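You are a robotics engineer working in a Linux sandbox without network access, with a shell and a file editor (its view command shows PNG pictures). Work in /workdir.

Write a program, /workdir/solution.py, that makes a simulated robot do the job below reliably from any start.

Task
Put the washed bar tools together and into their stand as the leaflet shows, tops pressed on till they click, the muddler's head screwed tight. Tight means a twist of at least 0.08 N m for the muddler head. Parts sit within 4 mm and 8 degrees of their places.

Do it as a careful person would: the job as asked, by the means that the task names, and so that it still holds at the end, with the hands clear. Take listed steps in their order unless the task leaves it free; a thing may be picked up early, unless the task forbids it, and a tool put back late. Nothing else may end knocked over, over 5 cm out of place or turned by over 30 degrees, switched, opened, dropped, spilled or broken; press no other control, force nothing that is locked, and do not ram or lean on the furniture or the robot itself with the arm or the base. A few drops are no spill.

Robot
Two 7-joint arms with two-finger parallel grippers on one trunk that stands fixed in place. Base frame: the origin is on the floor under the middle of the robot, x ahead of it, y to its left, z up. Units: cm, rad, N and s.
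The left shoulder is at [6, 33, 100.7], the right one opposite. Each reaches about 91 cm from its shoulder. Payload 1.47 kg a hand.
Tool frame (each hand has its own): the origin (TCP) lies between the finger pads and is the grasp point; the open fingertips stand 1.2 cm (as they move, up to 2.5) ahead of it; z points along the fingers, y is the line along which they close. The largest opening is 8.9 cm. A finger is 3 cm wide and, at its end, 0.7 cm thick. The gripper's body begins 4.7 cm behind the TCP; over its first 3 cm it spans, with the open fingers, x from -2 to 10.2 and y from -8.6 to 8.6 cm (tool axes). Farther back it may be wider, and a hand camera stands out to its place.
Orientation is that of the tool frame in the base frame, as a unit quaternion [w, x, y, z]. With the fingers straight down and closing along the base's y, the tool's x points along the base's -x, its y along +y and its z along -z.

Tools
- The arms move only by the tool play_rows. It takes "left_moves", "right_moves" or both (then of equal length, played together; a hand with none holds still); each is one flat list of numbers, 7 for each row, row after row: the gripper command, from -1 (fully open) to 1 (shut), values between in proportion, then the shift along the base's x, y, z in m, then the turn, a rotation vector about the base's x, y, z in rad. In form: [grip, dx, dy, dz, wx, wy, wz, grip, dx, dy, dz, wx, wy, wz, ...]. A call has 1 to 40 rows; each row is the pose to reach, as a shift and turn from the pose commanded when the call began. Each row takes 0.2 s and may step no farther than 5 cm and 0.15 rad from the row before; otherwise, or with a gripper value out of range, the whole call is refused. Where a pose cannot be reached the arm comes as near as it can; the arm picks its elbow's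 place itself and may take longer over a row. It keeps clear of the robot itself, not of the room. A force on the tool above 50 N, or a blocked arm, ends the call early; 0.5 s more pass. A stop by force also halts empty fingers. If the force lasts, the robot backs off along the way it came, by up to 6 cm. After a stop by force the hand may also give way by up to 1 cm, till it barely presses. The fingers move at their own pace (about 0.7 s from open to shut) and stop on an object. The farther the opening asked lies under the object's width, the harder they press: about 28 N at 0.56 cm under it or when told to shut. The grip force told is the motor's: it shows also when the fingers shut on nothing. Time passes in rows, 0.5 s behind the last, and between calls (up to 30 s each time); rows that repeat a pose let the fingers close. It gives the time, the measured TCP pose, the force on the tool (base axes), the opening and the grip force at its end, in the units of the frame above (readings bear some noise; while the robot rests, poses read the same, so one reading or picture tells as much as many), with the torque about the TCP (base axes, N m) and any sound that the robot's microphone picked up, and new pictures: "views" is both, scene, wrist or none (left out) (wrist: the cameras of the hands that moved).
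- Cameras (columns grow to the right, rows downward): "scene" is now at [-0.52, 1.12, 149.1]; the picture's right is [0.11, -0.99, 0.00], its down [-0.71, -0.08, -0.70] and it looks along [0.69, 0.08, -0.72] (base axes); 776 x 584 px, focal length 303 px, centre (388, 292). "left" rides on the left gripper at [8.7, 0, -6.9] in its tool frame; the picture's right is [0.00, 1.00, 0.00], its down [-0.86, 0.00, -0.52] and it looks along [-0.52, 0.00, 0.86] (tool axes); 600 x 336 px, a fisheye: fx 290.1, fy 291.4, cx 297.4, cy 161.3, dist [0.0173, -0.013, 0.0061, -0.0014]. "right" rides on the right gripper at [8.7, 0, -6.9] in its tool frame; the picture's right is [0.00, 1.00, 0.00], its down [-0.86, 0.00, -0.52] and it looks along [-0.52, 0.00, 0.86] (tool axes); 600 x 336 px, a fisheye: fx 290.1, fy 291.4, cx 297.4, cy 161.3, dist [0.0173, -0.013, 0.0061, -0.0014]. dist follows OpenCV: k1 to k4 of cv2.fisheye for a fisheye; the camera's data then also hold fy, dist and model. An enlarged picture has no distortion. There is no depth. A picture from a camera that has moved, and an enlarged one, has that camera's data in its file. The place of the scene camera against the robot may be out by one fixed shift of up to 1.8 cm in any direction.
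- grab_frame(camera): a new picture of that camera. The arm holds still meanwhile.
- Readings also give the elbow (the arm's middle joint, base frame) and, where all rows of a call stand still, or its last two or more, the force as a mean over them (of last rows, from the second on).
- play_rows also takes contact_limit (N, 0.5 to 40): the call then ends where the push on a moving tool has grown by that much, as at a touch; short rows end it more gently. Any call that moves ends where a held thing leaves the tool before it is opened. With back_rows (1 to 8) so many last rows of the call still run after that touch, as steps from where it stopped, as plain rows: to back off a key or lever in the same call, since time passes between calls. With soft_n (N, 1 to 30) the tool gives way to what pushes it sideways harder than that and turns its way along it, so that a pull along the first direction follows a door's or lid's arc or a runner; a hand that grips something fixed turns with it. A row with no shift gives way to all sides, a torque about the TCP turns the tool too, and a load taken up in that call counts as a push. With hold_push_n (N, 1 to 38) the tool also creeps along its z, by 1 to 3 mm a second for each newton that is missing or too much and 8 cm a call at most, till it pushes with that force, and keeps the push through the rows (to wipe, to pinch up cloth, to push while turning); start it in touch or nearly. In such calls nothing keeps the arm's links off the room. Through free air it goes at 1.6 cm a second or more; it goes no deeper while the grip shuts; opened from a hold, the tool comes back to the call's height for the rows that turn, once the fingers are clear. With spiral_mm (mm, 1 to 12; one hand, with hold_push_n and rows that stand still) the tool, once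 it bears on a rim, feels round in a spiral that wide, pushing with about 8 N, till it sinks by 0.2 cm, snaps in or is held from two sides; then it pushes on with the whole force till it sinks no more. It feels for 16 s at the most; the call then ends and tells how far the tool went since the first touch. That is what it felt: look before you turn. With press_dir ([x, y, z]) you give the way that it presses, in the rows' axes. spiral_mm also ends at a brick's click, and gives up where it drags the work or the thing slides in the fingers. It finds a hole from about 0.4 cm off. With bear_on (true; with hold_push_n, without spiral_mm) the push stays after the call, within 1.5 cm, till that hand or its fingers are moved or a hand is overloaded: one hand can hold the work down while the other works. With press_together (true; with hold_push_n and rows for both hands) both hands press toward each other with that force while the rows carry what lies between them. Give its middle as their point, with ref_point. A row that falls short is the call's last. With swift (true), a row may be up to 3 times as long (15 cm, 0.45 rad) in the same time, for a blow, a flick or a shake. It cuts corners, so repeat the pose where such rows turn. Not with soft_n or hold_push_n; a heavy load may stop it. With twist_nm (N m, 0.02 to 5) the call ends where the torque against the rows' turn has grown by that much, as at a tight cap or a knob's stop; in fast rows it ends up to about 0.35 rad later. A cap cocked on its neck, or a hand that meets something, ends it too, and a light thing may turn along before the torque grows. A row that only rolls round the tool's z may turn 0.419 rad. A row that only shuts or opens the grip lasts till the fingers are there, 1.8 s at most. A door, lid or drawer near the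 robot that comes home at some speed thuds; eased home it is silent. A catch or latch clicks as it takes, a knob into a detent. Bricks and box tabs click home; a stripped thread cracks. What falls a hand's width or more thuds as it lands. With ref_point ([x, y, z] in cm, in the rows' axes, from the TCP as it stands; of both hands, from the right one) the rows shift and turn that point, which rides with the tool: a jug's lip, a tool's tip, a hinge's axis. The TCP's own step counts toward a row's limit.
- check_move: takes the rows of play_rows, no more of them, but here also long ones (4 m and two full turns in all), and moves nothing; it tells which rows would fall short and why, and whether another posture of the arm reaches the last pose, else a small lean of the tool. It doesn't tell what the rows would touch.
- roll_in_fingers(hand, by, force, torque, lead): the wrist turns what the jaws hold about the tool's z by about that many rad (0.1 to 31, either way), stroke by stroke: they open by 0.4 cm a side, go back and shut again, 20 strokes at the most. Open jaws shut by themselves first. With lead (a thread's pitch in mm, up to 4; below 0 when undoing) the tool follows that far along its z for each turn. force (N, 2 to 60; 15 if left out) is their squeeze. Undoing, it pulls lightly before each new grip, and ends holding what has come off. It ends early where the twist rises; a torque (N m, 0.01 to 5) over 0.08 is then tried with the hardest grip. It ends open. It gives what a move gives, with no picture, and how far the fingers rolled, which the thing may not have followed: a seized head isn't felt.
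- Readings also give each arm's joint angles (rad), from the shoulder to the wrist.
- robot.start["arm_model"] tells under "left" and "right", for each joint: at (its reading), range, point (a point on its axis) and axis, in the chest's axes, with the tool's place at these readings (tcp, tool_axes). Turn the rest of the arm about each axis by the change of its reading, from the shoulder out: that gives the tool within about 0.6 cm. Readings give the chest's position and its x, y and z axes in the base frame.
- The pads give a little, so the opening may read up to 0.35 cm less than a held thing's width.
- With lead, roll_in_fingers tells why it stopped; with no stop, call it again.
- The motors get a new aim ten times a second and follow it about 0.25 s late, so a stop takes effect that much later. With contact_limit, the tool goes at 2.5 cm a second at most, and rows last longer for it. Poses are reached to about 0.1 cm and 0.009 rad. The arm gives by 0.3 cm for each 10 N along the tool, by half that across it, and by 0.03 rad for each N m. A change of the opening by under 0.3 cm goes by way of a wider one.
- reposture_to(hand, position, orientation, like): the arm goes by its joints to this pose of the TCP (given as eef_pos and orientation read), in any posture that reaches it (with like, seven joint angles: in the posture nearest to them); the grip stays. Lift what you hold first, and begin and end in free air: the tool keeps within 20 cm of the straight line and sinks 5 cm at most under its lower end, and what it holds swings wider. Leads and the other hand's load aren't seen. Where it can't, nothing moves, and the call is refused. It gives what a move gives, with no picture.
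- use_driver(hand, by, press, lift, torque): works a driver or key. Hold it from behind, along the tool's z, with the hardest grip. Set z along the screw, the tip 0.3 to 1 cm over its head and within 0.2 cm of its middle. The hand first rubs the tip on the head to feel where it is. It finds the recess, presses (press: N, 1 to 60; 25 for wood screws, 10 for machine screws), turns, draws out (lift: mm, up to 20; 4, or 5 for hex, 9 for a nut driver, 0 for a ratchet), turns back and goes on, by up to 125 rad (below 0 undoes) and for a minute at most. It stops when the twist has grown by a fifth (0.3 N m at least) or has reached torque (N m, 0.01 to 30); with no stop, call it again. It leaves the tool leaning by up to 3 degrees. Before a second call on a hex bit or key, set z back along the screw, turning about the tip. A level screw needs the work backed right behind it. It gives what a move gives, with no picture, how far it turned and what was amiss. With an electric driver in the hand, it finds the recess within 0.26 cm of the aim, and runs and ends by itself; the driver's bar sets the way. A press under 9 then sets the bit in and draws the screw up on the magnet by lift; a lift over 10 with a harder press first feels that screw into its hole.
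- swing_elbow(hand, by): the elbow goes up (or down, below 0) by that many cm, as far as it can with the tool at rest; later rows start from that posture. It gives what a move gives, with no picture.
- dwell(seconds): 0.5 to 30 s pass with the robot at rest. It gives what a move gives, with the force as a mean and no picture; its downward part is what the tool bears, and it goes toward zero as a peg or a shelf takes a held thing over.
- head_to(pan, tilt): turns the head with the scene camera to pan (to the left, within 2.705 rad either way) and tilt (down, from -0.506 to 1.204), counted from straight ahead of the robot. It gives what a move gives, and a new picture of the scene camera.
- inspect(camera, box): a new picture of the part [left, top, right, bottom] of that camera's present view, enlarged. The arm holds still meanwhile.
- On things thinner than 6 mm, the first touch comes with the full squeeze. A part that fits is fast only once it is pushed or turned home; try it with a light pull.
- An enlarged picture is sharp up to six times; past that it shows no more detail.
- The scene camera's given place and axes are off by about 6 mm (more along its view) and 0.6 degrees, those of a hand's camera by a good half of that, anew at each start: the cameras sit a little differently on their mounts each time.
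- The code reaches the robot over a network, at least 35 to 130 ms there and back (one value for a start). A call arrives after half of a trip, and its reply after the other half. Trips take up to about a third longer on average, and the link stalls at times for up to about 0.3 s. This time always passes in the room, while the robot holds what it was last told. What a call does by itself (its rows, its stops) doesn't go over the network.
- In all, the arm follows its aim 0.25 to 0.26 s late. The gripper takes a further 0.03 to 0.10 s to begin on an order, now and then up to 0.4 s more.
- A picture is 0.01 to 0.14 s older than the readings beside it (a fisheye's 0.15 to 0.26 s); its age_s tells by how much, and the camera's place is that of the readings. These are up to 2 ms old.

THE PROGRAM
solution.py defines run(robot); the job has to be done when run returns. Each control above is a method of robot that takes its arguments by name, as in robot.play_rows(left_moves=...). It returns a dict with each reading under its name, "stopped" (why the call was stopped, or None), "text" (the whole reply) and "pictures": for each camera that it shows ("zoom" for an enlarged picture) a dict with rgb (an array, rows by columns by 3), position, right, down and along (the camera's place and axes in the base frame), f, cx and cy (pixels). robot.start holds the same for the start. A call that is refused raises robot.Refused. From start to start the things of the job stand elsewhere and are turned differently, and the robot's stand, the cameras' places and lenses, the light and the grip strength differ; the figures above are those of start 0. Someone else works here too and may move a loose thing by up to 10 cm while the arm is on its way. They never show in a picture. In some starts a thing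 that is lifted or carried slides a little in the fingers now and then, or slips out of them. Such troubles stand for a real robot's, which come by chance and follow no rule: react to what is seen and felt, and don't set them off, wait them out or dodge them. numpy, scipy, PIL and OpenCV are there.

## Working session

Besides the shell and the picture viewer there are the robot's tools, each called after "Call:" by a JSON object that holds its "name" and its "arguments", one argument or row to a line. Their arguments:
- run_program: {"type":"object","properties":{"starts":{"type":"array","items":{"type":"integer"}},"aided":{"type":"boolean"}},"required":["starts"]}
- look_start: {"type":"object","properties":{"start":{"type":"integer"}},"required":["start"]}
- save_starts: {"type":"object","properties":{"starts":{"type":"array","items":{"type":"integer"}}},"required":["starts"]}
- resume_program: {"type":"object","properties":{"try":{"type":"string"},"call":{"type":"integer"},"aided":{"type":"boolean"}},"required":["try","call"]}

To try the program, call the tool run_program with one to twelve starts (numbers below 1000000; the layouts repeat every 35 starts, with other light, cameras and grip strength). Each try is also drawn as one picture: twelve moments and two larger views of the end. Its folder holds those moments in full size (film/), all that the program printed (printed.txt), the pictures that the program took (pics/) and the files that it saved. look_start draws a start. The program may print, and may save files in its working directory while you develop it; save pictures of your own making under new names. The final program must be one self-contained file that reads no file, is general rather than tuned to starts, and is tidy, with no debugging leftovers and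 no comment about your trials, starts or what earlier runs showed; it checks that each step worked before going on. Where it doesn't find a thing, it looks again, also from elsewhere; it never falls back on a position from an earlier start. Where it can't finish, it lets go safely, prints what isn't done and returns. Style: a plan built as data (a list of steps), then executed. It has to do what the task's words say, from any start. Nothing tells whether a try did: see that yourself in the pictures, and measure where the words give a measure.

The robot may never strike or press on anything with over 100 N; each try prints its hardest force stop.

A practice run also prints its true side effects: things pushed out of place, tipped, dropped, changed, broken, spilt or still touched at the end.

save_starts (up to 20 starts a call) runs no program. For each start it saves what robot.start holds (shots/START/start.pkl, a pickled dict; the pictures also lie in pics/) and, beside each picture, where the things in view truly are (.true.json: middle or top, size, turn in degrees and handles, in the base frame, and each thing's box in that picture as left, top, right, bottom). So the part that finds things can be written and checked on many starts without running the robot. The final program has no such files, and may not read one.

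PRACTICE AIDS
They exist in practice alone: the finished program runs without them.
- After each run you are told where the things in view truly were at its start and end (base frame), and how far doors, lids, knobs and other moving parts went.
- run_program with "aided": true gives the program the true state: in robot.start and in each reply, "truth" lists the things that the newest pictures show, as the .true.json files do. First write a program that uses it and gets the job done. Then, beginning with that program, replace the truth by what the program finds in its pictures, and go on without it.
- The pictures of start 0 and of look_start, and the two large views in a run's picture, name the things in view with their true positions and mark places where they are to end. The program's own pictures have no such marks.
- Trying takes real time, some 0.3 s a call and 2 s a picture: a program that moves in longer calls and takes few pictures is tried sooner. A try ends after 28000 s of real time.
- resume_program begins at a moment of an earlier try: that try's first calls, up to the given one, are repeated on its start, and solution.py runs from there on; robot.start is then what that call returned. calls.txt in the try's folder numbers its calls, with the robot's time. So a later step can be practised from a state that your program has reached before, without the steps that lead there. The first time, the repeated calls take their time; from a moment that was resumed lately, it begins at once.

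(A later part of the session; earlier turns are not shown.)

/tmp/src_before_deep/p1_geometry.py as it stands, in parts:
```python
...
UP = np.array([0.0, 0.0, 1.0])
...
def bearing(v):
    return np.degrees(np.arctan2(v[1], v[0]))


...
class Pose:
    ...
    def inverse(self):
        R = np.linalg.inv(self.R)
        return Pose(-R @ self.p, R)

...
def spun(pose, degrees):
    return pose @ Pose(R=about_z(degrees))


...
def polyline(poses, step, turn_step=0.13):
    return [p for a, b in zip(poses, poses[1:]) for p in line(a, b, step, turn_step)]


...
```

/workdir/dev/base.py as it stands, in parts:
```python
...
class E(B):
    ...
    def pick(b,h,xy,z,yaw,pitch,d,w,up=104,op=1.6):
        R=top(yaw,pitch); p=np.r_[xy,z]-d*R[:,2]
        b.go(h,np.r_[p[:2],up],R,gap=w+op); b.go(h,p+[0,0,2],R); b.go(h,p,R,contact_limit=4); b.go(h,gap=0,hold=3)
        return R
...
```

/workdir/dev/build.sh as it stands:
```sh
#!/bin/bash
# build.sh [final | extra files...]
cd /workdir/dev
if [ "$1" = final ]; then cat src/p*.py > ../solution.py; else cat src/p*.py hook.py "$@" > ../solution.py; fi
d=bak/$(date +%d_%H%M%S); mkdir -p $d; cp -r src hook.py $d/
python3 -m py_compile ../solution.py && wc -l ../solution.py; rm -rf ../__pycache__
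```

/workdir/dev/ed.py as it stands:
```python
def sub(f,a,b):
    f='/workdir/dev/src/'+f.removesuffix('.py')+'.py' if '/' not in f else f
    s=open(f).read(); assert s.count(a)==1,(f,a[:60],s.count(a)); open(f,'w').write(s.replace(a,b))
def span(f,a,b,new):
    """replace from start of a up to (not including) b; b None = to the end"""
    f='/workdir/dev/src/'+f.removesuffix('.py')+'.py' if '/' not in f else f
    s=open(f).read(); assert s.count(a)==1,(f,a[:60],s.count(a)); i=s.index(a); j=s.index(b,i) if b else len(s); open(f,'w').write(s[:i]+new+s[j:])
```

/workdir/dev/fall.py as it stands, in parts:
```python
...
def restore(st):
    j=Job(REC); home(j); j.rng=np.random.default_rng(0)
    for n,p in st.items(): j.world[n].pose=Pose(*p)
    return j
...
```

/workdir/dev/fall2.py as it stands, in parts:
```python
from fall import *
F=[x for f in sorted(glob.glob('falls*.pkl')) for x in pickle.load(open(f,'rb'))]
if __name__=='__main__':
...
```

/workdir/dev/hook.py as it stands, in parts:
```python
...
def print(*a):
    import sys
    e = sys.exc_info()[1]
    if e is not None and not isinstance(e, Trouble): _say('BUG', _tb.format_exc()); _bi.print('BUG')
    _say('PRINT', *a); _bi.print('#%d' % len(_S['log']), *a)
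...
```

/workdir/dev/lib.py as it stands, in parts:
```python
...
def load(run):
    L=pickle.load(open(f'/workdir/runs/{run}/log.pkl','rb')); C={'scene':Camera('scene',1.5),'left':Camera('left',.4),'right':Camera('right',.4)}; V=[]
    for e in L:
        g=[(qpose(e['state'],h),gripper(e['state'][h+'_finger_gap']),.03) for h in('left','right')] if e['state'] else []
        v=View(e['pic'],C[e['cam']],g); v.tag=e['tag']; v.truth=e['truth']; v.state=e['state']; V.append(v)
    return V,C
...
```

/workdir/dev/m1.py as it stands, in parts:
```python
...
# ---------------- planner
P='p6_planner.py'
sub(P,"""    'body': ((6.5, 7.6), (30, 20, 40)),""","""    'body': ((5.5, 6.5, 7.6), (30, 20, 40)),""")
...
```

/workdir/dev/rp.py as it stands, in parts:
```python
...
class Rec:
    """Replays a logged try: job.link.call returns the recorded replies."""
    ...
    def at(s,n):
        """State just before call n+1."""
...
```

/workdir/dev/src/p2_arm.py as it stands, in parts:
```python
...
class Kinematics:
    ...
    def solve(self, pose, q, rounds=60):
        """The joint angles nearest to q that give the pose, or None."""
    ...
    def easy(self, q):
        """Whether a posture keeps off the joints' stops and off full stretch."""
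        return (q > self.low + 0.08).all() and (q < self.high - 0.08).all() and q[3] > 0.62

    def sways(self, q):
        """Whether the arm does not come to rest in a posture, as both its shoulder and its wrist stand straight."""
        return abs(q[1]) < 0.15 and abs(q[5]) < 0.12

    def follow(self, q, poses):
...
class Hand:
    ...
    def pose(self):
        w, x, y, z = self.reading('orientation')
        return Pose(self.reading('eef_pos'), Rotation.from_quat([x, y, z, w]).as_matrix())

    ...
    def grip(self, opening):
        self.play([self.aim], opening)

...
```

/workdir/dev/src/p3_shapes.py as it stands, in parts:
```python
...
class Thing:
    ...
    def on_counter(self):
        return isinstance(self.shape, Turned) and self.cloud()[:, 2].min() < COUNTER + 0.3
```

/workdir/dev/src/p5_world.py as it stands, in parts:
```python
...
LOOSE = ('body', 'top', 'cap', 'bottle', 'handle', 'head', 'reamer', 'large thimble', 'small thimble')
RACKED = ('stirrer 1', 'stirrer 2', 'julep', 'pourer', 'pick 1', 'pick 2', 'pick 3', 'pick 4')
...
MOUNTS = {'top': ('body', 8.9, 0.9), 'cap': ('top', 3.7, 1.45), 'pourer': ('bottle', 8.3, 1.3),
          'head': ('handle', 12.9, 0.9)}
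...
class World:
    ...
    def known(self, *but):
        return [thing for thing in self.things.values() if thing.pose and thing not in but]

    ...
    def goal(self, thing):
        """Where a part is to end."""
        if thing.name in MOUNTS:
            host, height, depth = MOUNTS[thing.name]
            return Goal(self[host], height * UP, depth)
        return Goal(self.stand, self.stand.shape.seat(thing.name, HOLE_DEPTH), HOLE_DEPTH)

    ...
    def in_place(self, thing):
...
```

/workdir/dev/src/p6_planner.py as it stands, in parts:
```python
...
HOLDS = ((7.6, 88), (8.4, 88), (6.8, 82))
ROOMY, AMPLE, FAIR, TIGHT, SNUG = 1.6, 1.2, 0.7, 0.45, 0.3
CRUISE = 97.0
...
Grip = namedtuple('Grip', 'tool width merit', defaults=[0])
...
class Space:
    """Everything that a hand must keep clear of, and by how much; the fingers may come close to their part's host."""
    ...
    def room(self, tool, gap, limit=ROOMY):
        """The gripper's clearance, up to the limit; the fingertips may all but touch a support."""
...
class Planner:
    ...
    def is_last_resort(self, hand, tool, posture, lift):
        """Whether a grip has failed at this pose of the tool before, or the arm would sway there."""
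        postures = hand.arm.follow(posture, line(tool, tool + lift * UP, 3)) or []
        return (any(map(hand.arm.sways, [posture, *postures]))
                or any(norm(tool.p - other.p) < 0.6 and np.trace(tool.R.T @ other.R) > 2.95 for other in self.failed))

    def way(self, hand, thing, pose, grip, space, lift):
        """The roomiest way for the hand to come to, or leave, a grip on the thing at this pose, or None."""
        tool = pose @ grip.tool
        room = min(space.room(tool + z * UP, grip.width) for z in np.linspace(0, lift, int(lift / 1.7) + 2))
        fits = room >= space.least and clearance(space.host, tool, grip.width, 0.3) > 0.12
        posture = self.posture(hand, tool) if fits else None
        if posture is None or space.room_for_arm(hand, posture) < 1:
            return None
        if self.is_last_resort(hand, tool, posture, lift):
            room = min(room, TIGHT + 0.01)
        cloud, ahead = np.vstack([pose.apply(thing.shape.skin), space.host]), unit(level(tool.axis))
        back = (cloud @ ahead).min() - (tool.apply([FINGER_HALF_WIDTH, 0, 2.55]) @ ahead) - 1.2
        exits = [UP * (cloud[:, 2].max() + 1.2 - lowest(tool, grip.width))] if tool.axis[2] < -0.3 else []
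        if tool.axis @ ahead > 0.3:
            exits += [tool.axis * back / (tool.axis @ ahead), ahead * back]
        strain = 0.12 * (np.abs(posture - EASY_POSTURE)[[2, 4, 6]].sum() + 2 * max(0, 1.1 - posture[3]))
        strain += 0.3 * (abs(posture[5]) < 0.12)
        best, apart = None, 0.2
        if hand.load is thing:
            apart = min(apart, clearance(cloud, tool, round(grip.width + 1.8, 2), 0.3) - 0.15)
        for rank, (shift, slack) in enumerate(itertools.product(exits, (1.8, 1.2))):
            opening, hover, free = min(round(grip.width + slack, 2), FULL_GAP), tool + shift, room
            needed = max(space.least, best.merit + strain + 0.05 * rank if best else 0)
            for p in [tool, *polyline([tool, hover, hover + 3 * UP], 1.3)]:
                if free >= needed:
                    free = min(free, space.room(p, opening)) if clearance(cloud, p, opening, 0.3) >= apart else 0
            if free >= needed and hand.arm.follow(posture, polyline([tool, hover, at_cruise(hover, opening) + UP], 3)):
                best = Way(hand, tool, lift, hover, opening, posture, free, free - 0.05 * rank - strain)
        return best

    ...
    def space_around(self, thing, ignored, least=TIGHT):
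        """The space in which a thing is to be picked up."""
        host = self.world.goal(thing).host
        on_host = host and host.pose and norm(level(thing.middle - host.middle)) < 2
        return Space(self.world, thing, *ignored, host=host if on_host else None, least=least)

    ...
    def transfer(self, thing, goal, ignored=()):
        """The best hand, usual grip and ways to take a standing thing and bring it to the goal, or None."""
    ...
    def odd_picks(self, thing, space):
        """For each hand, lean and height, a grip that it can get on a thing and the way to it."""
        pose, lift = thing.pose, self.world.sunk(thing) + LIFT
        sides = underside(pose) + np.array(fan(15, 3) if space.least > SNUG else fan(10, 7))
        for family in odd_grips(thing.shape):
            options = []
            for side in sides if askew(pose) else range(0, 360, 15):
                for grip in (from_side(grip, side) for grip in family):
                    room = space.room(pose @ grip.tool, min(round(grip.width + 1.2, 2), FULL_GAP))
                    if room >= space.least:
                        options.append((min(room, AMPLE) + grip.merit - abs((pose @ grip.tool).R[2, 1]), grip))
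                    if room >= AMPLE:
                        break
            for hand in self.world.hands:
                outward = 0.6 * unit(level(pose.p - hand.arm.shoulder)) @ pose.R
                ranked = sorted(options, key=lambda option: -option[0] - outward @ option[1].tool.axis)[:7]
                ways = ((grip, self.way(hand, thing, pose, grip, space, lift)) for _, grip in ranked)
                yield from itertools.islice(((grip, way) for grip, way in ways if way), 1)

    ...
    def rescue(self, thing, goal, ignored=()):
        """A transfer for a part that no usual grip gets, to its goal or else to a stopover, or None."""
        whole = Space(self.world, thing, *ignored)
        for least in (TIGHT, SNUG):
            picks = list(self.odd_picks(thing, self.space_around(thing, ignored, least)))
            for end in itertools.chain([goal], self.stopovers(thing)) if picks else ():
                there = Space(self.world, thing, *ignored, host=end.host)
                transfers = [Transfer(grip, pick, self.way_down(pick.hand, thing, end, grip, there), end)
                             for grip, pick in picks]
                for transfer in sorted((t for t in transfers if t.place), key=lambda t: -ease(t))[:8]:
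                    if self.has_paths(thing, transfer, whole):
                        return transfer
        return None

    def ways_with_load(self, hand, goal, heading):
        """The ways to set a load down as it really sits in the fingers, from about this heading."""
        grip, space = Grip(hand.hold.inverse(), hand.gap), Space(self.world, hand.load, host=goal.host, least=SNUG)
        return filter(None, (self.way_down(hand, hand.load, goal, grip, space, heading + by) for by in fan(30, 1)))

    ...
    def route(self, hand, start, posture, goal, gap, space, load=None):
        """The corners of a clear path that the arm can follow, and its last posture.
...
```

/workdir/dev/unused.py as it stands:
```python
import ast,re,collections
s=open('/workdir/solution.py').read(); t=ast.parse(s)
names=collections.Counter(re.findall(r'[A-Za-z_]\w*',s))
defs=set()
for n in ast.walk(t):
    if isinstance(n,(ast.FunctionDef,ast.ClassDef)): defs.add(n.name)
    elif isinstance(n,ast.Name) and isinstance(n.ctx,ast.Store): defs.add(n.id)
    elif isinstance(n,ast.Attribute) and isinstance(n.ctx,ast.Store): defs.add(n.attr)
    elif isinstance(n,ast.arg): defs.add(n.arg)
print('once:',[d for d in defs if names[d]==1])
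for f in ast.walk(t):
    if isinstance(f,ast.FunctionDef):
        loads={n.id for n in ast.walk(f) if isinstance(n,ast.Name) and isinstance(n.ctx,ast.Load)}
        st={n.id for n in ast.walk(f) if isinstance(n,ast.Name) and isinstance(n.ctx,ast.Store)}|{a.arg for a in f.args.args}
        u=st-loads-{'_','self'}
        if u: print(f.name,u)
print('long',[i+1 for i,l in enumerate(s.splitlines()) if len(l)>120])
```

```bash
cd /workdir; sed -n '/^#29[0-9]/,/^#40[0-9]/p' runs/026_start50/trace.txt | cut -c1-220 | head -40; echo; grep -h -E "in hand (reamer|bottle|handle|head)" runs/026_*/trace.txt | sed 's/\[[0-9. -]*\] tilt/tilt/; s/yaw [-0-9.]* //g' | cut -c1-130 | sort -k5,5 | head -40
```

```text
#290 t484 confirm stirrer 1 [62.16 0.17 80.80] tilt 0.1 yaw 2 score 0.87 TRUE d[-0.03  0.07  0.05] yaw 2.0 {'tilt': 0} stand [56.23  6.9 ] (2s)
#294 t490 ===== put reamer
#294 t490 transfer reamer right p64 h-14 r1.6 o3.5 z83.6 e0.0 -> right p64 h-46 r1.2 o3.5 z84.4 e0.0 (0s)
#301 t503 confirm reamer [53.23 -32.19 80.00] tilt 0.0 yaw -20 score 0.75 TRUE d[0.03 0.11 0.  ] yaw 198.0 {'tilt': 0} stand [56.19  6.84] (2s)
#306 t509 close_on reamer gap 1.63 of 1.66 F[ 0.  -0.2  0.9] (1s)
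#308 t524 REFUSED reposture_to reposture_to was refused: it found no way there; nothing moved
#308 t524 PRINT reposture_to was refused: it found no way there; nothing moved
#313 t538 in hand reamer [53.25 -32.01 82.20] tilt 0.9 yaw -20 moved [-0.01  0.13 -0.25] score 0.63 n20 TRUE d[-0.04  0.13  0.2 ] yaw 199.0 {'tilt': 0}
#320 t545    play_rows right {'contact_limit': 3} [] stopped in row 3 (right hand): the force on the tool changed by as much as was asked; the  [51.34, -31.85, 86.56] F [-0.2, 0.7, 0.4] T [-0.02, -0.03, 0.03] g 1.63
#320 t545 lower reamer True short 0.26 off [-0.01  0.04] (1s)
#324 t548 confirm reamer [53.29 -32.26 80.00] tilt 0.0 yaw -20 score 0.74 TRUE d[0.09 0.04 0.  ] yaw 199.0 {'tilt': 0} stand [56.19  6.84] (2s)
#328 t556 ===== put reamer
#328 t556 transfer reamer right p64 h-14 r1.6 o3.5 z83.6 e0.0 -> right p64 h-61 r1.2 o3.5 z84.4 e0.0 (1s)
#335 t570 confirm reamer [53.28 -32.24 80.00] tilt 0.0 yaw -20 score 0.74 TRUE d[0.08 0.06 0.  ] yaw 199.0 {'tilt': 0} stand [56.19  6.84] (2s)
#341 t576 close_on reamer gap 1.63 of 1.66 F[-0.7 -0.1  0. ] (1s)
#343 t591 REFUSED reposture_to reposture_to was refused: it found no way there; nothing moved
#343 t591 PRINT reposture_to was refused: it found no way there; nothing moved
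#348 t605 in hand reamer [53.34 -32.14 82.42] tilt 0.5 yaw -20 moved [ 0.01  0.07 -0.  ] score 0.61 n20 TRUE d[-0.01  0.04  0.02] yaw 199.0 {'tilt': 0}
#352 t610    play_rows right {'contact_limit': 3} [] stopped in row 4 (right hand): the force on the tool changed by as much as was asked; the  [51.37, -31.8, 86.0] F [-0.1, 0.9, -0.2] T [0.0, 0.02, 0.01] g 1.63
#352 t610 lower reamer True short -0.00 off [0.   0.06] (1s)
#356 t613 confirm reamer [53.34 -32.19 80.00] tilt 0.0 yaw -20 score 0.73 TRUE d[0.04 0.11 0.  ] yaw 199.0 {'tilt': 0} stand [56.19  6.84] (2s)
#360 t621 ===== put reamer
#360 t621 transfer reamer right p30 h1 r1.6 o5.0 z87.4 e0.0 -> right p30 h29 r1.6 o5.0 z88.2 e0.0 (0s)
#368 t630 confirm reamer [53.30 -32.20 80.00] tilt 0.0 yaw -20 score 0.49 TRUE d[0.  0.1 0. ] yaw 199.0 {'tilt': 0} stand [56.19  6.84] (2s)
#373 t637 close_on reamer gap 3.37 of 3.24 F[ 0.2 -0.1 -0.2] (1s)
#379 t654 in hand reamer [56.20 -5.44 86.48] tilt 1.5 yaw 8 moved [ 0.08 -0.01  0.09] score 0.60 n20 TRUE d[-0.16 -0.01  0.08] yaw 227.0 {'tilt': 1}
#386 t666    play_rows right {'contact_limit': 3} [] stopped in row 25 (right hand): the force on the tool changed by as much as was asked; the [56.13, -5.6, 91.09] F [0.2, 0.0, 1.6] T [0.01, -0.01, -0.02] g 3.37
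#386 t666 lower reamer True short 0.13 off [ 0.02 -0.05] (5s)
#391 t669 confirm reamer [56.31 -5.48 80.80] tilt 0.8 yaw 8 score 0.51 TRUE d[ 0.13  0.06 -0.  ] yaw 227.0 {'tilt': 0} stand [56.21  6.85] (3s)
#395 t674 ===== put handle
#395 t674 transfer handle left p30 h-12 r1.6 o4.0 z87.9 e0.0 -> left p30 h-18 r1.3 o3.4 z88.6 e0.0 (0s)
#402 t683 confirm handle [51.00 23.25 80.00] tilt 0.0 yaw 0 score 0.86 TRUE d[0.   0.05 0.  ] yaw 1.0 {'tilt': 0} stand [56.19  6.84] (2s)

#332 t619 in hand bottle tilt 0.2 moved [0.06 0.09 0.11] score 0.72 n20 TRUE d[0.12 0.05 0.13] {'tilt': 0}
#336 t591 in hand bottle tilt 0.5 moved [ 0.04  0.1  -0.02] score 0.52 n20 TRUE d[-0.    0.09  0.04] {'tilt': 1}
#338 t585 in hand bottle tilt 0.6 moved [ 0.07 -0.03  0.01] score 0.66 n20 TRUE d[ 0.03 -0.09  0.07] {'tilt': 0}
#353 t636 in hand bottle tilt 0.4 moved [0.02 0.05 0.2 ] score 0.59 n20 TRUE d[0.04 0.09 0.16] {'tilt': 1}
#445 t797 in hand bottle tilt 1.0 moved [0.04 0.03 0.11] score 0.71 n20 TRUE d[ 0.11 -0.05  0.08] {'tilt': 0}
#447 t770 in hand bottle tilt 0.5 moved [0.08 0.01 0.07] score 0.58 n20 TRUE d[0.1  0.05 0.1 ] {'tilt': 0}
#303 t524 in hand handle tilt 0.4 moved [-0.01  0.08 -1.22] score 0.78 n20 TRUE d[-0.04  0.1   0.08] {'tilt': 0}
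#303 t565 in hand handle tilt 0.5 moved [ 0.02 -0.04  0.  ] score 0.80 n2 TRUE d[ 0.04 -0.09  0.04] {'tilt': 0}
#308 t528 in hand handle tilt 0.4 moved [ 0.01 -0.04  0.  ] score 0.84 n2 TRUE d[ 0.02 -0.14  0.03] {'tilt': 0}
#323 t572 in hand handle tilt 0.5 moved [0.03 0.04 0.12] score 0.86 n2 TRUE d[0.02 0.07 0.08] {'tilt': 1}
#413 t706 in hand handle tilt 0.1 moved [ 0.05 -0.    0.  ] score 0.83 n2 TRUE d[-0.04  0.04  0.02] {'tilt': 0}
#415 t736 in hand handle tilt 0.2 moved [ 0.02 -0.04  0.01] score 0.83 n2 TRUE d[-0.01 -0.09  0.01] {'tilt': 0}
#397 t733 in hand head tilt 0.7 moved [-0.03  0.13  0.  ] score 0.74 n20 TRUE d[ 0.06  0.08 -0.02] {'tilt': 0}
#399 t694 in hand head tilt 1.0 moved [ 0.05 -0.1   0.  ] score 0.70 n20 TRUE d[-0.03 -0.07 -0.12] {'tilt': 0}
#410 t707 in hand head tilt 0.3 moved [0.06 0.06 0.  ] score 0.72 n20 TRUE d[-0.05  0.17 -0.07] {'tilt': 0}
#413 t744 in hand head tilt 0.7 moved [0.11 0.01 0.  ] score 0.72 n20 TRUE d[-0.01  0.04 -0.06] {'tilt': 0}
#510 t909 in hand head tilt 0.8 moved [0.04 0.14 0.13] score 0.71 n20 TRUE d[-0.03  0.13  0.04] {'tilt': 0}
#514 t889 in hand head tilt 0.7 moved [ 0.04 -0.01  0.  ] score 0.67 n20 TRUE d[ 0.01 -0.06 -0.07] {'tilt': 0}
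#191 t338 in hand reamer tilt 0.9 moved [-0.01  0.04  0.17] score 0.72 n20 TRUE d[-0.12  0.06  0.18] {'tilt': 0}
#212 t351 in hand reamer tilt 0.2 moved [-0.    0.05  0.  ] score 0.63 n20 TRUE d[-0.03  0.09 -0.03] {'tilt': 0}
#263 t482 in hand reamer tilt 0.6 moved [-0.    0.11 -0.  ] score 0.65 n20 TRUE d[ 0.05  0.06 -0.02] {'tilt': 0}
#268 t506 in hand reamer tilt 0.9 moved [-0.07  0.01  0.29] score 0.65 n20 TRUE d[-0.18 -0.05  0.29] {'tilt': 0}
#274 t470 in hand reamer tilt 0.2 moved [0.05 0.03 0.  ] score 0.62 n20 TRUE d[-0.01  0.03 -0.03] {'tilt': 0}
#276 t472 in hand reamer tilt 0.6 moved [-0.12 -0.04 -0.56] score 0.70 n20 TRUE d[-0.06 -0.13 -0.  ] {'tilt': 1}
#290 t516 in hand reamer tilt 0.2 moved [-0.06  0.04  0.  ] score 0.69 n20 TRUE d[0.06 0.07 0.04] {'tilt': 0}
#313 t538 in hand reamer tilt 0.9 moved [-0.01  0.13 -0.25] score 0.63 n20 TRUE d[-0.04  0.13  0.2 ] {'tilt': 0}
#348 t605 in hand reamer tilt 0.5 moved [ 0.01  0.07 -0.  ] score 0.61 n20 TRUE d[-0.01  0.04  0.02] {'tilt': 0}
#374 t675 in hand reamer tilt 4.9 moved [-0.59  0.11 -0.19] score 0.62 n20 TRUE d[ 0.01  0.03 -0.2 ] {'tilt': 1}
#379 t654 in hand reamer tilt 1.5 moved [ 0.08 -0.01  0.09] score 0.60 n20 TRUE d[-0.16 -0.01  0.08] {'tilt': 1}
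#379 t679 in hand reamer tilt 5.1 moved [ 0.41 -0.02  0.32] score 0.56 n20 TRUE d[-0.11  0.13  0.11] {'tilt': 5}
#384 t682 in hand reamer tilt 0.3 moved [ 0.02  0.01 -0.  ] score 0.61 n20 TRUE d[-0.    0.09  0.07] {'tilt': 1}
```

```bash
cd /workdir; grep -E "lower .* False|BUMP|BUG|leant" runs/026_*/trace.txt | cut -c1-170 | head -30; grep -h "transfer reamer" runs/026_*/trace.txt | cut -c1-140; grep -h "twist " runs/026_*/trace.txt | grep -v play_rows | tail -12 | tr '\n' ';'; grep -h "real time" runs/026_*/trace.txt; grep NONE /tmp/fall2_new.txt | awk '{print $2}' | sed 's/_[0-9]//' | sort | uniq -c
```

```text
runs/026_start29/trace.txt:#657 t1167 lower pick 2 False short 2.85 off [-0.02  0.04] (2s)
runs/026_start30/trace.txt:#589 t1013 lower pick 1 False short 3.14 off [-0.02  0.04] (2s)
runs/026_start30/trace.txt:#598 t1021 lower pick 1 False short 3.15 off [-0.01  0.09] (2s)
runs/026_start33/trace.txt:#373 t650 lower pourer False short 1.30 off [-0.02  0.05] (2s)
runs/026_start60/trace.txt:#299 t552 lower julep False short 3.14 off [ 0.11 -0.02] (2s)
runs/026_start72/trace.txt:#599 t1072 lower pick 1 False short 2.77 off [ 0.08 -0.  ] (2s)
#250 t468 transfer reamer right p64 h8 r1.6 o3.5 z83.6 e0.0 -> right p64 h12 r1.6 o3.5 z84.4 e0.0 (0s)
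#258 t432 transfer reamer left p64 h6 r1.6 o3.5 z83.6 e0.0 -> left p64 h-22 r1.6 o3.5 z84.4 e0.0 (0s)
#256 t433 transfer reamer right p64 h4 r1.6 o3.5 z83.6 e0.0 -> right p64 h-3 r1.6 o3.5 z84.4 e0.0 (0s)
#194 t323 transfer reamer right p64 h6 r1.5 o2.9 z83.6 e0.0 -> right p64 h-14 r1.6 o3.5 z83.6 e0.0 (0s)
#294 t490 transfer reamer right p64 h-14 r1.6 o3.5 z83.6 e0.0 -> right p64 h-46 r1.2 o3.5 z84.4 e0.0 (0s)
#328 t556 transfer reamer right p64 h-14 r1.6 o3.5 z83.6 e0.0 -> right p64 h-61 r1.2 o3.5 z84.4 e0.0 (1s)
#360 t621 transfer reamer right p30 h1 r1.6 o5.0 z87.4 e0.0 -> right p30 h29 r1.6 o5.0 z88.2 e0.0 (0s)
#245 t454 transfer reamer right p64 h19 r1.5 o3.5 z83.6 e0.0 -> right p64 h-14 r1.6 o3.5 z83.6 e0.0 (0s)
#356 t638 transfer reamer right p64 h-14 r1.6 o3.5 z83.6 e0.0 -> right p64 h-7 r1.6 o3.5 z84.4 e0.0 (0s)
#173 t311 transfer reamer right p64 h3 r1.6 o2.9 z83.6 e0.0 -> right p64 h3 r1.6 o3.5 z83.6 e0.0 (0s)
#272 t480 transfer reamer right p64 h3 r1.6 o3.5 z83.6 e0.0 -> right p64 h-5 r1.6 o3.5 z84.4 e0.0 (0s)
#599 t1046 twist 0.143 screwed 990 (1s);#601 t1048 twist 0.148 screwed 990 (1s);#603 t1050 twist 0.124 screwed 990 (1s);#605 t1053 twist 0.148 screwed 990 (1s);#607 t1055 twist 0.138 screwed 990 (2s);#609 t1057 twist 0.130 screwed 990 (1s);#611 t1059 twist 0.118 screwed 990 (1s);#613 t1061 twist 0.104 screwed 990 (1s);#615 t1063 twist 0.156 screwed 990 (1s);#602 t1075 twist 0.141 screwed 1040 (2s);#604 t1077 twist 0.168 screwed 1040 (1s);#495 t897 twist 0.187 screwed 990 (1s);#773 t1351 real time 1353 s cpu 122 s mem 452 MB
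#719 t1205 real time 1217 s cpu 79 s mem 453 MB
#707 t1220 real time 1260 s cpu 79 s mem 453 MB
#842 t1430 real time 1450 s cpu 90 s mem 453 MB
#916 t1628 real time 1738 s cpu 204 s mem 453 MB
#726 t1272 real time 1315 s cpu 86 s mem 453 MB
      2 cap
      2 head
     11 julep
      1 large_thimble
     16 pick
      1 pourer
      1 small_thimble
     22 stirrer
      3 top
```

```bash
cd /workdir/dev; export OMP_NUM_THREADS=1; cat > q1.py <<'EOF'
from rp import *
R=Rec('026_start50'); j=R.at(294); t=j.world['reamer']; g=j.world.goal(t)
tr=j.planner.transfer(t,g); print('planned',tr.pick.posture,tr.place.posture)
for n in range(295,308): print(n,R.log[n-1]['name'],R.log[n-1]['reply'].get('right_joint angles'),R.log[n-1]['reply'].get('right_eef_pos'))
j=R.at(307); h=j.hands[1]; sp=Space(j.world,t)
for way in j.planner.ways_with_load(h,g,-46):
    print(bearing(way.tool.axis),way.room,way.posture)
    q=h.joints
    for p in polyline([h.aim,way.tool+way.lift*UP],2.5):
        q=h.arm.solve(p,q,8)
        if q is None: print('none'); break
        if not h.arm.easy(q): print('  stop',p.p,q); break
print(h.arm.low,h.arm.high)
for hd in range(-60,61,15):
    w=j.planner.way(h,t,spun(g.pose,hd-bearing(h.hold.inverse().axis)),Grip(h.hold.inverse(),h.gap),sp,6.2)
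    print(hd,w and (round(w.room,2),round(w.merit,2),w.posture, bool(j.planner.route(h,h.aim,h.joints,w.tool+w.lift*UP,h.gap,sp,(t.shape,h.hold))[0])))
EOF
python3 q1.py; grep NONE /tmp/fall2_new.txt | cut -d' ' -f1,2,5- | sort -k2,2 | tr '\n' ';'; sed -n 1,277p src/p3_shapes.py | grep -n -A70 "^SHAPES\|^def shape_of\|^STAND" | head -100
```

```text
planned [-1.878 -0.702  2.177  2.86   0.294 -0.996  0.657] [-1.36  -1.043  2.012  1.844 -0.276  0.867  1.878]
295 reposture_to [-0.304, -0.756, -0.234, 2.332, 0.176, 1.141, -0.721] [37.97, -47.99, 114.05]
296 play_rows [-0.49, -0.552, 0.937, 2.967, 0.723, -0.45, 0.014] [47.68, -31.03, 99.93]
297 dwell [-0.494, -0.552, 0.941, 2.967, 0.723, -0.45, 0.016] [47.72, -30.99, 99.91]
298 grab_frame None None
299 play_rows [0.159, 0.353, 0.278, 2.899, 0.679, -1.251, -0.017] [47.79, -30.76, 87.79]
300 dwell [0.159, 0.351, 0.278, 2.899, 0.679, -1.251, -0.017] [47.77, -30.77, 87.8]
301 inspect None None
302 dwell [0.159, 0.351, 0.278, 2.899, 0.679, -1.251, -0.017] [47.77, -30.76, 87.8]
303 grab_frame None None
304 play_rows [0.159, 0.351, 0.278, 2.899, 0.679, -1.251, -0.017] [47.78, -30.76, 87.79]
305 play_rows [0.12, 0.459, 0.216, 2.786, 0.579, -1.248, -0.033] [51.21, -31.69, 86.0]
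306 play_rows [0.122, 0.459, 0.216, 2.786, 0.579, -1.248, -0.033] [51.22, -31.67, 86.02]
307 play_rows [0.127, 0.311, 0.234, 2.815, 0.63, -1.136, -0.082] [51.36, -31.65, 89.07]
-46.000000000000014 1.1580628316513213 [-1.357 -1.044  2.01   1.847 -0.274  0.863  1.876]
  stop [54.45  -6.19  92.686] [ 0.7    0.998  0.411  1.252  1.725 -1.588 -0.885]
-61.0 1.1580628316513213 [-1.583 -1.072  2.165  1.513 -0.256  1.242  1.958]
  stop [ 54.196 -10.586  92.019] [ 0.637  0.954  0.392  1.365  1.772 -1.588 -0.798]
-45.999999999999986 1.1580628316513213 [-1.357 -1.044  2.01   1.847 -0.274  0.863  1.876]
  stop [54.45  -6.19  92.686] [ 0.7    0.998  0.411  1.252  1.725 -1.588 -0.885]
[-3.054 -2.025 -3.054 -0.052 -3.054 -1.658 -3.054] [3.054 2.059 3.054 3.159 3.054 3.107 3.054]
-60 (np.float64(1.16), np.float64(0.53), array([-1.568, -1.067,  2.156,  1.536, -0.259,  1.218,  1.954]), False)
-45 (np.float64(1.16), np.float64(0.56), array([-1.343, -1.046,  1.999,  1.867, -0.273,  0.838,  1.869]), False)
-30 (np.float64(0.47), np.float64(-0.08), array([-1.166, -1.121,  1.856,  2.143, -0.174,  0.433,  1.704]), True)
-15 None
0 None
15 None
30 None
45 None
60 None
12 cap [-2.4 13.  -2.4] -58;26 cap [-1.9  7.1  1.6] 109;183 head [ 2.5 -9.6  1.3] 59;77 head [-10.2  -3.1  -2.7] -130;112 julep [ 14.6 -19.7  -3.4] -40;133 julep [ 11.4 -14.5  -3.4] -83;161 julep [6.8 4.2 0.6] 58;181 julep [ 1.1 -5.7  0.6] 147;2 julep [ 3.  -5.9  0.6] -176;201 julep [ 12.2 -24.5  -3.4] -64;28 julep [ 4.1 -7.1  0.6] -162;38 julep [ 6.1 -0.1  0.6] -154;66 julep [ 3.3 -9.9  0.6] -109;87 julep [13.1 -7.8 -3.4] 91;98 julep [10.6  2.9 -3.4] 92;78 large_thimble [-10.   -7.4  -2.3] 91;145 pick_1 [ -6.8 -15.8  -3.6] -38;31 pick_1 [ -9.2 -17.5   0.2] 38;61 pick_1 [-13.2 -19.   -3.6] 170;92 pick_1 [ -5.3 -18.4  -3.6] 18;146 pick_2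 [ -5.2 -15.1  -3.6] -176;207 pick_2 [ -5.8 -18.8   0.2] 53;21 pick_2 [-5.1 -8.2  0.4] -31;52 pick_2 [-11.8 -18.5  -3.6] -174;62 pick_2 [-4.1 -9.6  0.4] 57;93 pick_2 [-0.9 -8.5  0.4] -26;107 pick_3 [ -3.5 -17.1  -3.6] -6;118 pick_3 [-5.4 -8.9  0.4] -35;157 pick_3 [-7.8 -7.4  0.4] 84;94 pick_3 [ -5.2 -11.5   0.4] 66;140 pick_4 [ -3.7 -13.7   0.4] -13;73 pick_4 [ -8.9 -14.6  -3.6] 140;69 pourer [3.  1.2 1. ] -59;104 small_thimble [-10.2  -1.   -2.7] -108;113 stirrer_1 [  3.5 -11.    0.4] -58;124 stirrer_1 [ 1.7 -8.2  0.4] 46;142 stirrer_1 [ 5.7 -8.2  0.4] 22;162 stirrer_1 [  6.  -23.    0.2] -26;171 stirrer_1 [ -2.9 -15.1  -3.6] -179;191 stirrer_1 [  2.  -17.9  -3.6] -2;202 stirrer_1 [ 4.4 -4.2  0.4] 111;76 stirrer_1 [-0.3 -8.4  0.4] 90;88 stirrer_1 [ 6.8 -9.1  0.4] -7;111 stirrer_2 [ -1.5 -11.4   0.4] 175;123 stirrer_2 [ 11.8 -27.1  -3.6] 66;151 stirrer_2 [  4.3 -30.6  -3.6] -151;160 stirrer_2 [ 10.1 -18.5  -3.6] -79;190 stirrer_2 [ -7.5 -30.8  -3.6] -174;27 stirrer_2 [ 16.2 -26.6  -3.6] -8;37 stirrer_2 [ -4.6 -30.2  -3.6] -167;47 stirrer_2 [  8.2 -23.3   0.2] 31;56 stirrer_2 [  4.2 -15.5  -3.6] -170;65 stirrer_2 [  5.7 -10.    0.4] 108;75 stirrer_2 [ -1.  -12.3   0.4] -173;86 stirrer_2 [ -7.1 -17.6  -3.6] 168;97 stirrer_2 [ -2.5 -23.7   0.2] 134;0 top [-3.6 13.8 -1.2] -175;121 top [10.5 10.7 -1.2] -3;159 top [11.1  8.4 -1.2] -23;212:SHAPES = {
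213-    'stand': Block((-8.2, -14.6), (7.8, 11.0), height=4.0, holes={
214-        'body': (3.4, 7.2, 2.6), 'julep': (6, 0, 0.66), 'stirrer 1': (6, -6.8, 0.5), 'stirrer 2': (6, -12.2, 0.5),
215-        'bottle': (0, 0, 2.0), 'handle': (0, -6.4, 1.2), 'reamer': (0, -12.2, 0.95),
216-        'large thimble': (-5.2, 8.2, 1.8), 'small thimble': (-5.8, 3.0, 1.4), 'pick 1': (-6.2, -2.0, 0.265),
217-        'pick 2': (-6.2, -5.6, 0.265), 'pick 3': (-6.2, -9.2, 0.265), 'pick 4': (-6.2, -12.8, 0.265)}),
218-    'rack': Block((-23.7, -5.5), (1.75, 5.5), height=3.8, holes={
219-        'julep': (0, 0, 0.66), 'stirrer 1': (-6.05, 3.5, 0.5), 'stirrer 2': (-6.05, -3.5, 0.5),
220-        'pick 1': (-16.9, 3.5, 0.265), 'pick 2': (-16.9, -3.5, 0.265), 'pick 3': (-11.5, 3.5, 0.265),
221-        'pick 4': (-11.5, -3.5, 0.265), 'pourer': (-22.0, 3.5, 0.68), 'spare': (-22.0, -3.5, 0.9)}),
222-    'body': Turned([(0, 2.27), (9.8, 2.83)], [1], [(1, 9.5, 'brass')]),
223-    'top': Turned([(0, 2.36), (0.65, 2.4), (0.7, 2.8), (1.5, 2.85), (2.3, 2.65), (3.0, 2.35), (3.7, 1.27),
224-                   (4.95, 1.27), (5.1, 1.12)], [8], [(1, 5.2, 'brass')]),
225-    'cap': Turned([(0, 1.57), (2.0, 1.57), (2.1, 1.44)], [2, (0, 1.38)], [(0.3, 2.2, 'brass')], hollow=(0, 1.5, 1.38)),
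226-    'bottle': Turned([(0, 1.9), (5.7, 1.9), (6.8, 1.68), (7.85, 1.05), (9.6, 1.05)], [1, 4, (3.3, 1.9), (9.6, 0.66)],
227-                     [(0.3, 3.1, 'red glass'), (3.5, 5.5, 'cream'), (5.9, 9.5, 'red glass')]),
228-    'pourer': Turned([(0, 0.43), (0.2, 0.55), (1.3, 0.55), (1.3, 1.02), (2.3, 1.02), (2.3, 0.38), (4.5, 0.2)], [4, 6],
229-                     [(1.4, 4.6, 'steel')]),
230-    'handle': Turned([(0, 1.1), (12.33, 1.1), (12.43, 1.05), (12.43, 0.38), (13.7, 0.38), (13.8, 0.31)], [2, 5],
231-                     [(0.5, 12, 'dark wood')]),
232-    'head': Turned([(0, 1.35), (2.3, 1.35), (2.6, 1.12)], [1], [(0.3, 2.7, 'white')], hollow=(0, 0.01, 0.42)),
233-    'reamer': Turned([(0, 0.83), (8, 0.83), (8, 1.62), (9.2, 1.62), (11.3, 1.05), (12.6, 0.2)], [],
234-                     [(0.5, 7.5, 'wood'), (8.2, 12.4, 'yellow')]),
235-    'large thimble': Turned([(0, 1.55), (0.15, 1.7), (6.6, 1.7)], [2], [(0.5, 6.5, 'steel')], hollow=(6.6, 0.4, 1.6)),
236-    'small thimble': Turned([(0, 1.15), (0.15, 1.3), (5.4, 1.3)], [2], [(0.5, 5.3, 'steel')], hollow=(5.4, 0.4, 1.2)),
237-    'pick': Turned([(0, 0.1), (0.5, 0.17), (7.65, 0.17), (7.65, 0.59), (8.65, 0.59), (9, 0.24)], [4, 5],
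238-                   [(7.9, 9.1, 'red')]),
239-    'stirrer': Turned([(0, 0.25), (0.15, 0.4), (4.1, 0.4), (4.5, 0.27), (15.2, 0.27)], [], [(0.5, 18.5, 'brass')],
240-                      Blade(lens(0.25, 1.8), 0.6, 16.9)),
241-    'julep': Turned([(0, 0.42), (0.15, 0.57), (8.4, 0.57), (9, 0.35)], [], [(0.5, 8.5, 'black')],
242-                    Blade(Turned([(0, 2.48), (0.2, 2.48)], [0, 1]), 1, 11.5)),
243-    'red syrup': Turned(SYRUP, [(5.3, 2.5), (9.1, 2.5)], [(0.3, 4.5, 'red glass'), (9.5, 12.5, 'red glass')]),
244-    'green syrup': Turned(SYRUP, [(5.3, 2.5), (9.1, 2.5)], [(0.3, 4.5, 'green'), (9.5, 12.5, 'green')]),
245-    'carafe': Turned([(0, 5.15), (3, 5.45), (11.1, 3.55), (11.1, 5.1), (11.6, 5.1), (11.6, 1.95), (18.75, 5.7)],
246-                     [4, 6], [(12, 18.7, 'cream')]),
247-    'kettle': Turned([(0, 8.8), (2, 8.8), (2, 8.1), (21.3, 5.9), (23.8, 2)], [1, 3], [(0.2, 1.9, 'black')]),
248-    'cup': Turned([(0, 3), (2.5, 4.7), (6.45, 5.5)], [2]),
249-}
250-
251-
252-class Thing:
253-    """A named thing and where it is believed to be (None while that is unknown).
254-
255-    A faint thing is one that was missed in a picture although it had not moved. One that is astray may lie at any
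256-    tilt, and one that has tumbled may stand on either end. A block's pose follows the close views of the hand that
257-    works at it; its anchor is where the head sees it.
258-    """
259-
260-    def __init__(self, name, pose=None):
261-        self.name, self.pose, self.last_pose, self.anchor = name, pose, None, None
262-        self.faint, self.astray, self.tumbled, self.searches = False, False, False, 0
263-        self.kind = name.rstrip(' 1234')
264-        self.shape = SHAPES[self.kind]
265-
266-    @property
267-    def middle(self):
268-        return self.pose.apply(self.shape.centre)
269-
270-    def cloud(self):
271-        return self.pose.apply(self.shape.skin)
272-
273-    def lose(self, astray=False):
274-        self.last_pose, self.pose, self.astray, self.searches = self.pose, None, astray, 0
275-
276-    def on_counter(self):
277-        return isinstance(self.shape, Turned) and self.cloud()[:, 2].min() < COUNTER + 0.3
```

```bash
cd /workdir/dev; export OMP_NUM_THREADS=1; cat > _e.py <<'EOF'
from ed import *
sub('p2_arm', '''    def sways(self, q):
        """Whether the arm does not come to rest in a posture, as both its shoulder and its wrist stand straight."""
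        return abs(q[1]) < 0.15 and abs(q[5]) < 0.12
''', '''    def awkward(self, q):
        """Whether the elbow is folded right up, or the arm sways, as both its shoulder and its wrist stand straight."""
        return q[3] > 2.8 or abs(q[1]) < 0.15 and abs(q[5]) < 0.12
''')
sub('p6_planner', 'or the arm would sway there."""', 'or the arm\'s posture is awkward there."""')
sub('p6_planner', 'hand.arm.sways', 'hand.arm.awkward')
EOF
python3 _e.py; (python3 dry.py 0 5 > /tmp/dry1.txt 2>&1 &); python3 dry.py 8 13 > /tmp/dry2.txt 2>&1; sleep 8; cat /tmp/dry1.txt; echo; cat /tmp/dry2.txt; echo; cat fall.py; bash build.sh final; python3 unused.py
```

```text
0 [56. -8.] 12s !all done
1 [61. -8.] 10s !all done
2 [66. -8.] 15s tight stirrer 2 right p33 h-8 r0.6 right p33 h-12 r0.7; tight julep right p46 h46 r0.5 right p46 h42 r1.6; aside small thimble -13,4; !all done
3 [71. -8.] 12s aside large thimble -13,5; !all done
4 [56. -3.] 15s aside large thimble -13,4; !all done
body 5.5 30 0 x 5 | bottle 3.6 40 0 x 3 | bottle 3.6 48 0 x 1 | bottle 3.6 56 0 x 1 | cap 0.5 15 0 x 1 | cap 0.5 25 0 x 4 | handle 7.8 20 0 x 1 | handle 7.8 30 0 x 4 | head 0.5 14 0 x 1 | head 0.5 22 0 x 4 | julep 3.8 46 0 x 5 | large thimble 2.1 30 1.5 x 5 | pick 1 3.6 58 0 x 5 | pick 2 3.6 58 0 x 5 | pick 3 3.6 58 0 x 3 | pick 3 3.6 64 0 x 2 | pick 4 3.6 58 0 x 3 | pick 4 3.6 64 0 x 2 | pourer 1.6 20 0 x 5 | reamer 3.2 70 0 x 1 | reamer 3.6 64 0 x 1 | reamer 7.3 30 0 x 3 | small thimble 2.1 20 1.5 x 1 | small thimble 2.1 40 1.5 x 4 | stirrer 1 9.4 33 0 x 5 | stirrer 2 8.0 33 0 x 1 | stirrer 2 9.4 33 0 x 4 | top 3.9 25 0 x 5 | 
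8 [56.  2.] 12s aside reamer -7,-39; !all done
9 [61.  2.] 11s !all done
10 [66.  2.] 10s aside large thimble -13,5; !all done
11 [71.  2.] 14s aside reamer 5,-39; !all done
12 [56.  7.] 15s !all done
body 5.5 30 0 x 5 | bottle 3.6 40 0 x 5 | cap 0.5 15 0 x 1 | cap 0.5 25 0 x 4 | handle 7.8 30 0 x 5 | head 0.5 14 0 x 1 | head 0.5 22 0 x 3 | head 0.5 38 0 x 1 | julep 3.8 46 0 x 5 | large thimble 2.1 30 1.5 x 5 | pick 1 3.6 58 0 x 5 | pick 2 3.6 58 0 x 4 | pick 2 3.6 64 0 x 1 | pick 3 3.6 58 0 x 5 | pick 4 3.6 58 0 x 5 | pourer 1.6 20 0 x 5 | reamer 3.6 64 0 x 3 | reamer 7.3 30 0 x 2 | small thimble 2.1 40 1.5 x 5 | stirrer 1 9.4 33 0 x 5 | stirrer 2 9.4 33 0 x 3 | stirrer 2 9.4 40 0 x 2 | top 3.9 25 0 x 5 | 
import sys; ARG=sys.argv[1:]
from a4 import *
def state(j): return {n:(t.pose.p,t.pose.R) for n,t in j.world.things.items() if t.pose}
def restore(st):
    j=Job(REC); home(j); j.rng=np.random.default_rng(0)
    for n,p in st.items(): j.world[n].pose=Pose(*p)
    return j
def land(j,t,xy,rng):
    w=j.world; sh=t.shape
    for _ in range(300):
        a=rng.uniform(0,360); d=about_z(a)[:,0]; mid=np.array([*xy,0])+d*sh.length/2*rng.uniform(.2,1.1)+level(rng.normal(0,1.8,3))
        p=pose_along(sh,mid,d); p=(laid_flat(sh,p) or [p])[0]
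        if sh.blade: p=pose_along(sh,mid,d)
        for k in range(8):
            m=p.apply(sh.centre); fl=max([COUNTER]+[b.pose.p[2] for b in (w.stand,w.rack) if b.shape.solid.distance(b.pose.local([[*m[:2],82]]))[0]<-.3])
            p=p+(fl-p.apply(sh.skin)[:,2].min())*UP; c=p.apply(sh.skin)
            ds=[(b.shape.solid.distance(b.pose.local(c)).min(),b) for b in (w.stand,w.rack)]; dd,b=min(ds,key=lambda x:x[0])
            if dd>-.02: break
            p=max((p+.4*u for u in circle(1,1)),key=lambda q:np.minimum(0,b.shape.solid.distance(b.pose.local(q.apply(sh.skin)*[1,1,0]+82*UP))).sum())
        if dd>-.02 and Space(w,t).room_for_part(sh,p)>.3 and not w.collides(t,p): return p
if __name__=='__main__':
    out=[]
    for seed in range(int(ARG[0]),int(ARG[1])):
        j,rng=layout(seed); j.rng=rng; w=j.world
        for s in PLAN:
            t=w[s.part]
            if s.action is not screw and (t.kind in SLENDER or rng.random()<.4):
                tr=j.planner.transfer(t,w.goal(t))
                if tr:
                    path=j.planner.can_carry(t,tr,Space(w,t)); pts=polyline([tr.pick.tool,*path,tr.place.tool+5*UP],1)
                    old=t.pose; p=land(j,t,(pts[rng.integers(3,len(pts))]@tr.grip.tool.inverse()).p[:2],rng)
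                    if p: t.pose=p; out.append((seed,t.name,state(j))); t.pose=old
            j.safely(s.action,j,t)
    pickle.dump(out,open('falls%s.pkl'%ARG[0],'wb'))
2670 ../solution.py
once: ['__matmul__', '__add__', '__getitem__']
patches {'eye'}
patches {'eye'}
edges {'eye'}
hides {'margin'}
long []
```

```bash
cd /workdir/dev; export OMP_NUM_THREADS=1; cat > fall5.py <<'EOF'
from fall import *
import lib
F=[x for f in sorted(glob.glob('falls*.pkl')) for x in pickle.load(open(f,'rb'))]
NONE=[int(l.split()[0]) for l in open('/tmp/fall2_new.txt') if 'NONE' in l]
src=open('src/p6_planner.py').read()
def variant(s):
    ns=dict(vars(lib)); exec(s,ns); return ns['Planner']
snug=src.replace('for least in (TIGHT, SNUG):','for least in (SNUG,):')
narrow=snug.replace('(1.8, 1.2)','(1.8, 1.2, 0.6)').replace('room = space.room(pose @ grip.tool, min(round(grip.width + 1.2, 2)','room = space.room(pose @ grip.tool, min(round(grip.width + 0.6, 2)')
tiny=narrow.replace('1.6, 1.2, 0.7, 0.45, 0.3','1.6, 1.2, 0.7, 0.45, 0.1')
P0,P1,P2=variant(snug),variant(narrow),variant(tiny)
for i in sorted(NONE):
    seed,name,st=F[i]; j=restore(st); w=j.world; t=w[name]; goal=w.goal(t); t0=time.time()
    ign=[x for x in w.known(t) if x.name in LOOSE and x.on_counter()]
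    mounted=[x for x in w.known(t) if x.name in MOUNTS and w.in_place(x)]
    single=[x for x in w.known(t) if x.name in LOOSE+RACKED and x not in mounted and x not in [w.goal(m).host for m in mounted] and x is not goal.host]
    allp=[x for x in w.known(t) if x.name in LOOSE+RACKED and x is not goal.host]
    out=[]
    for P,ig in ((P1,ign),(P2,ign),(P0,single),(P1,single),(P1,allp)):
        p=P(w); out.append(int(any(True for _ in p.odd_picks(t,p.space_around(t,ig,.1 if P is P2 else .3)))))
    print(i,name.replace(' ','_'),'narrow,tiny,single,single+narrow,all',*out,'%.0f'%(time.time()-t0),(t.middle-w.stand.pose.p).round(1),round(bearing(t.pose.axis)),flush=True)
EOF
nohup nice -n 19 python3 fall5.py > /tmp/fall5.txt 2>&1 &
sleep 20; cat /tmp/fall5.txt
```

```text
0 top narrow,tiny,single,single+narrow,all 0 1 0 0 0 6 [-3.6 13.8 -1.2] -175
2 julep narrow,tiny,single,single+narrow,all 1 1 1 1 1 3 [ 3.  -5.9  0.6] -176
```

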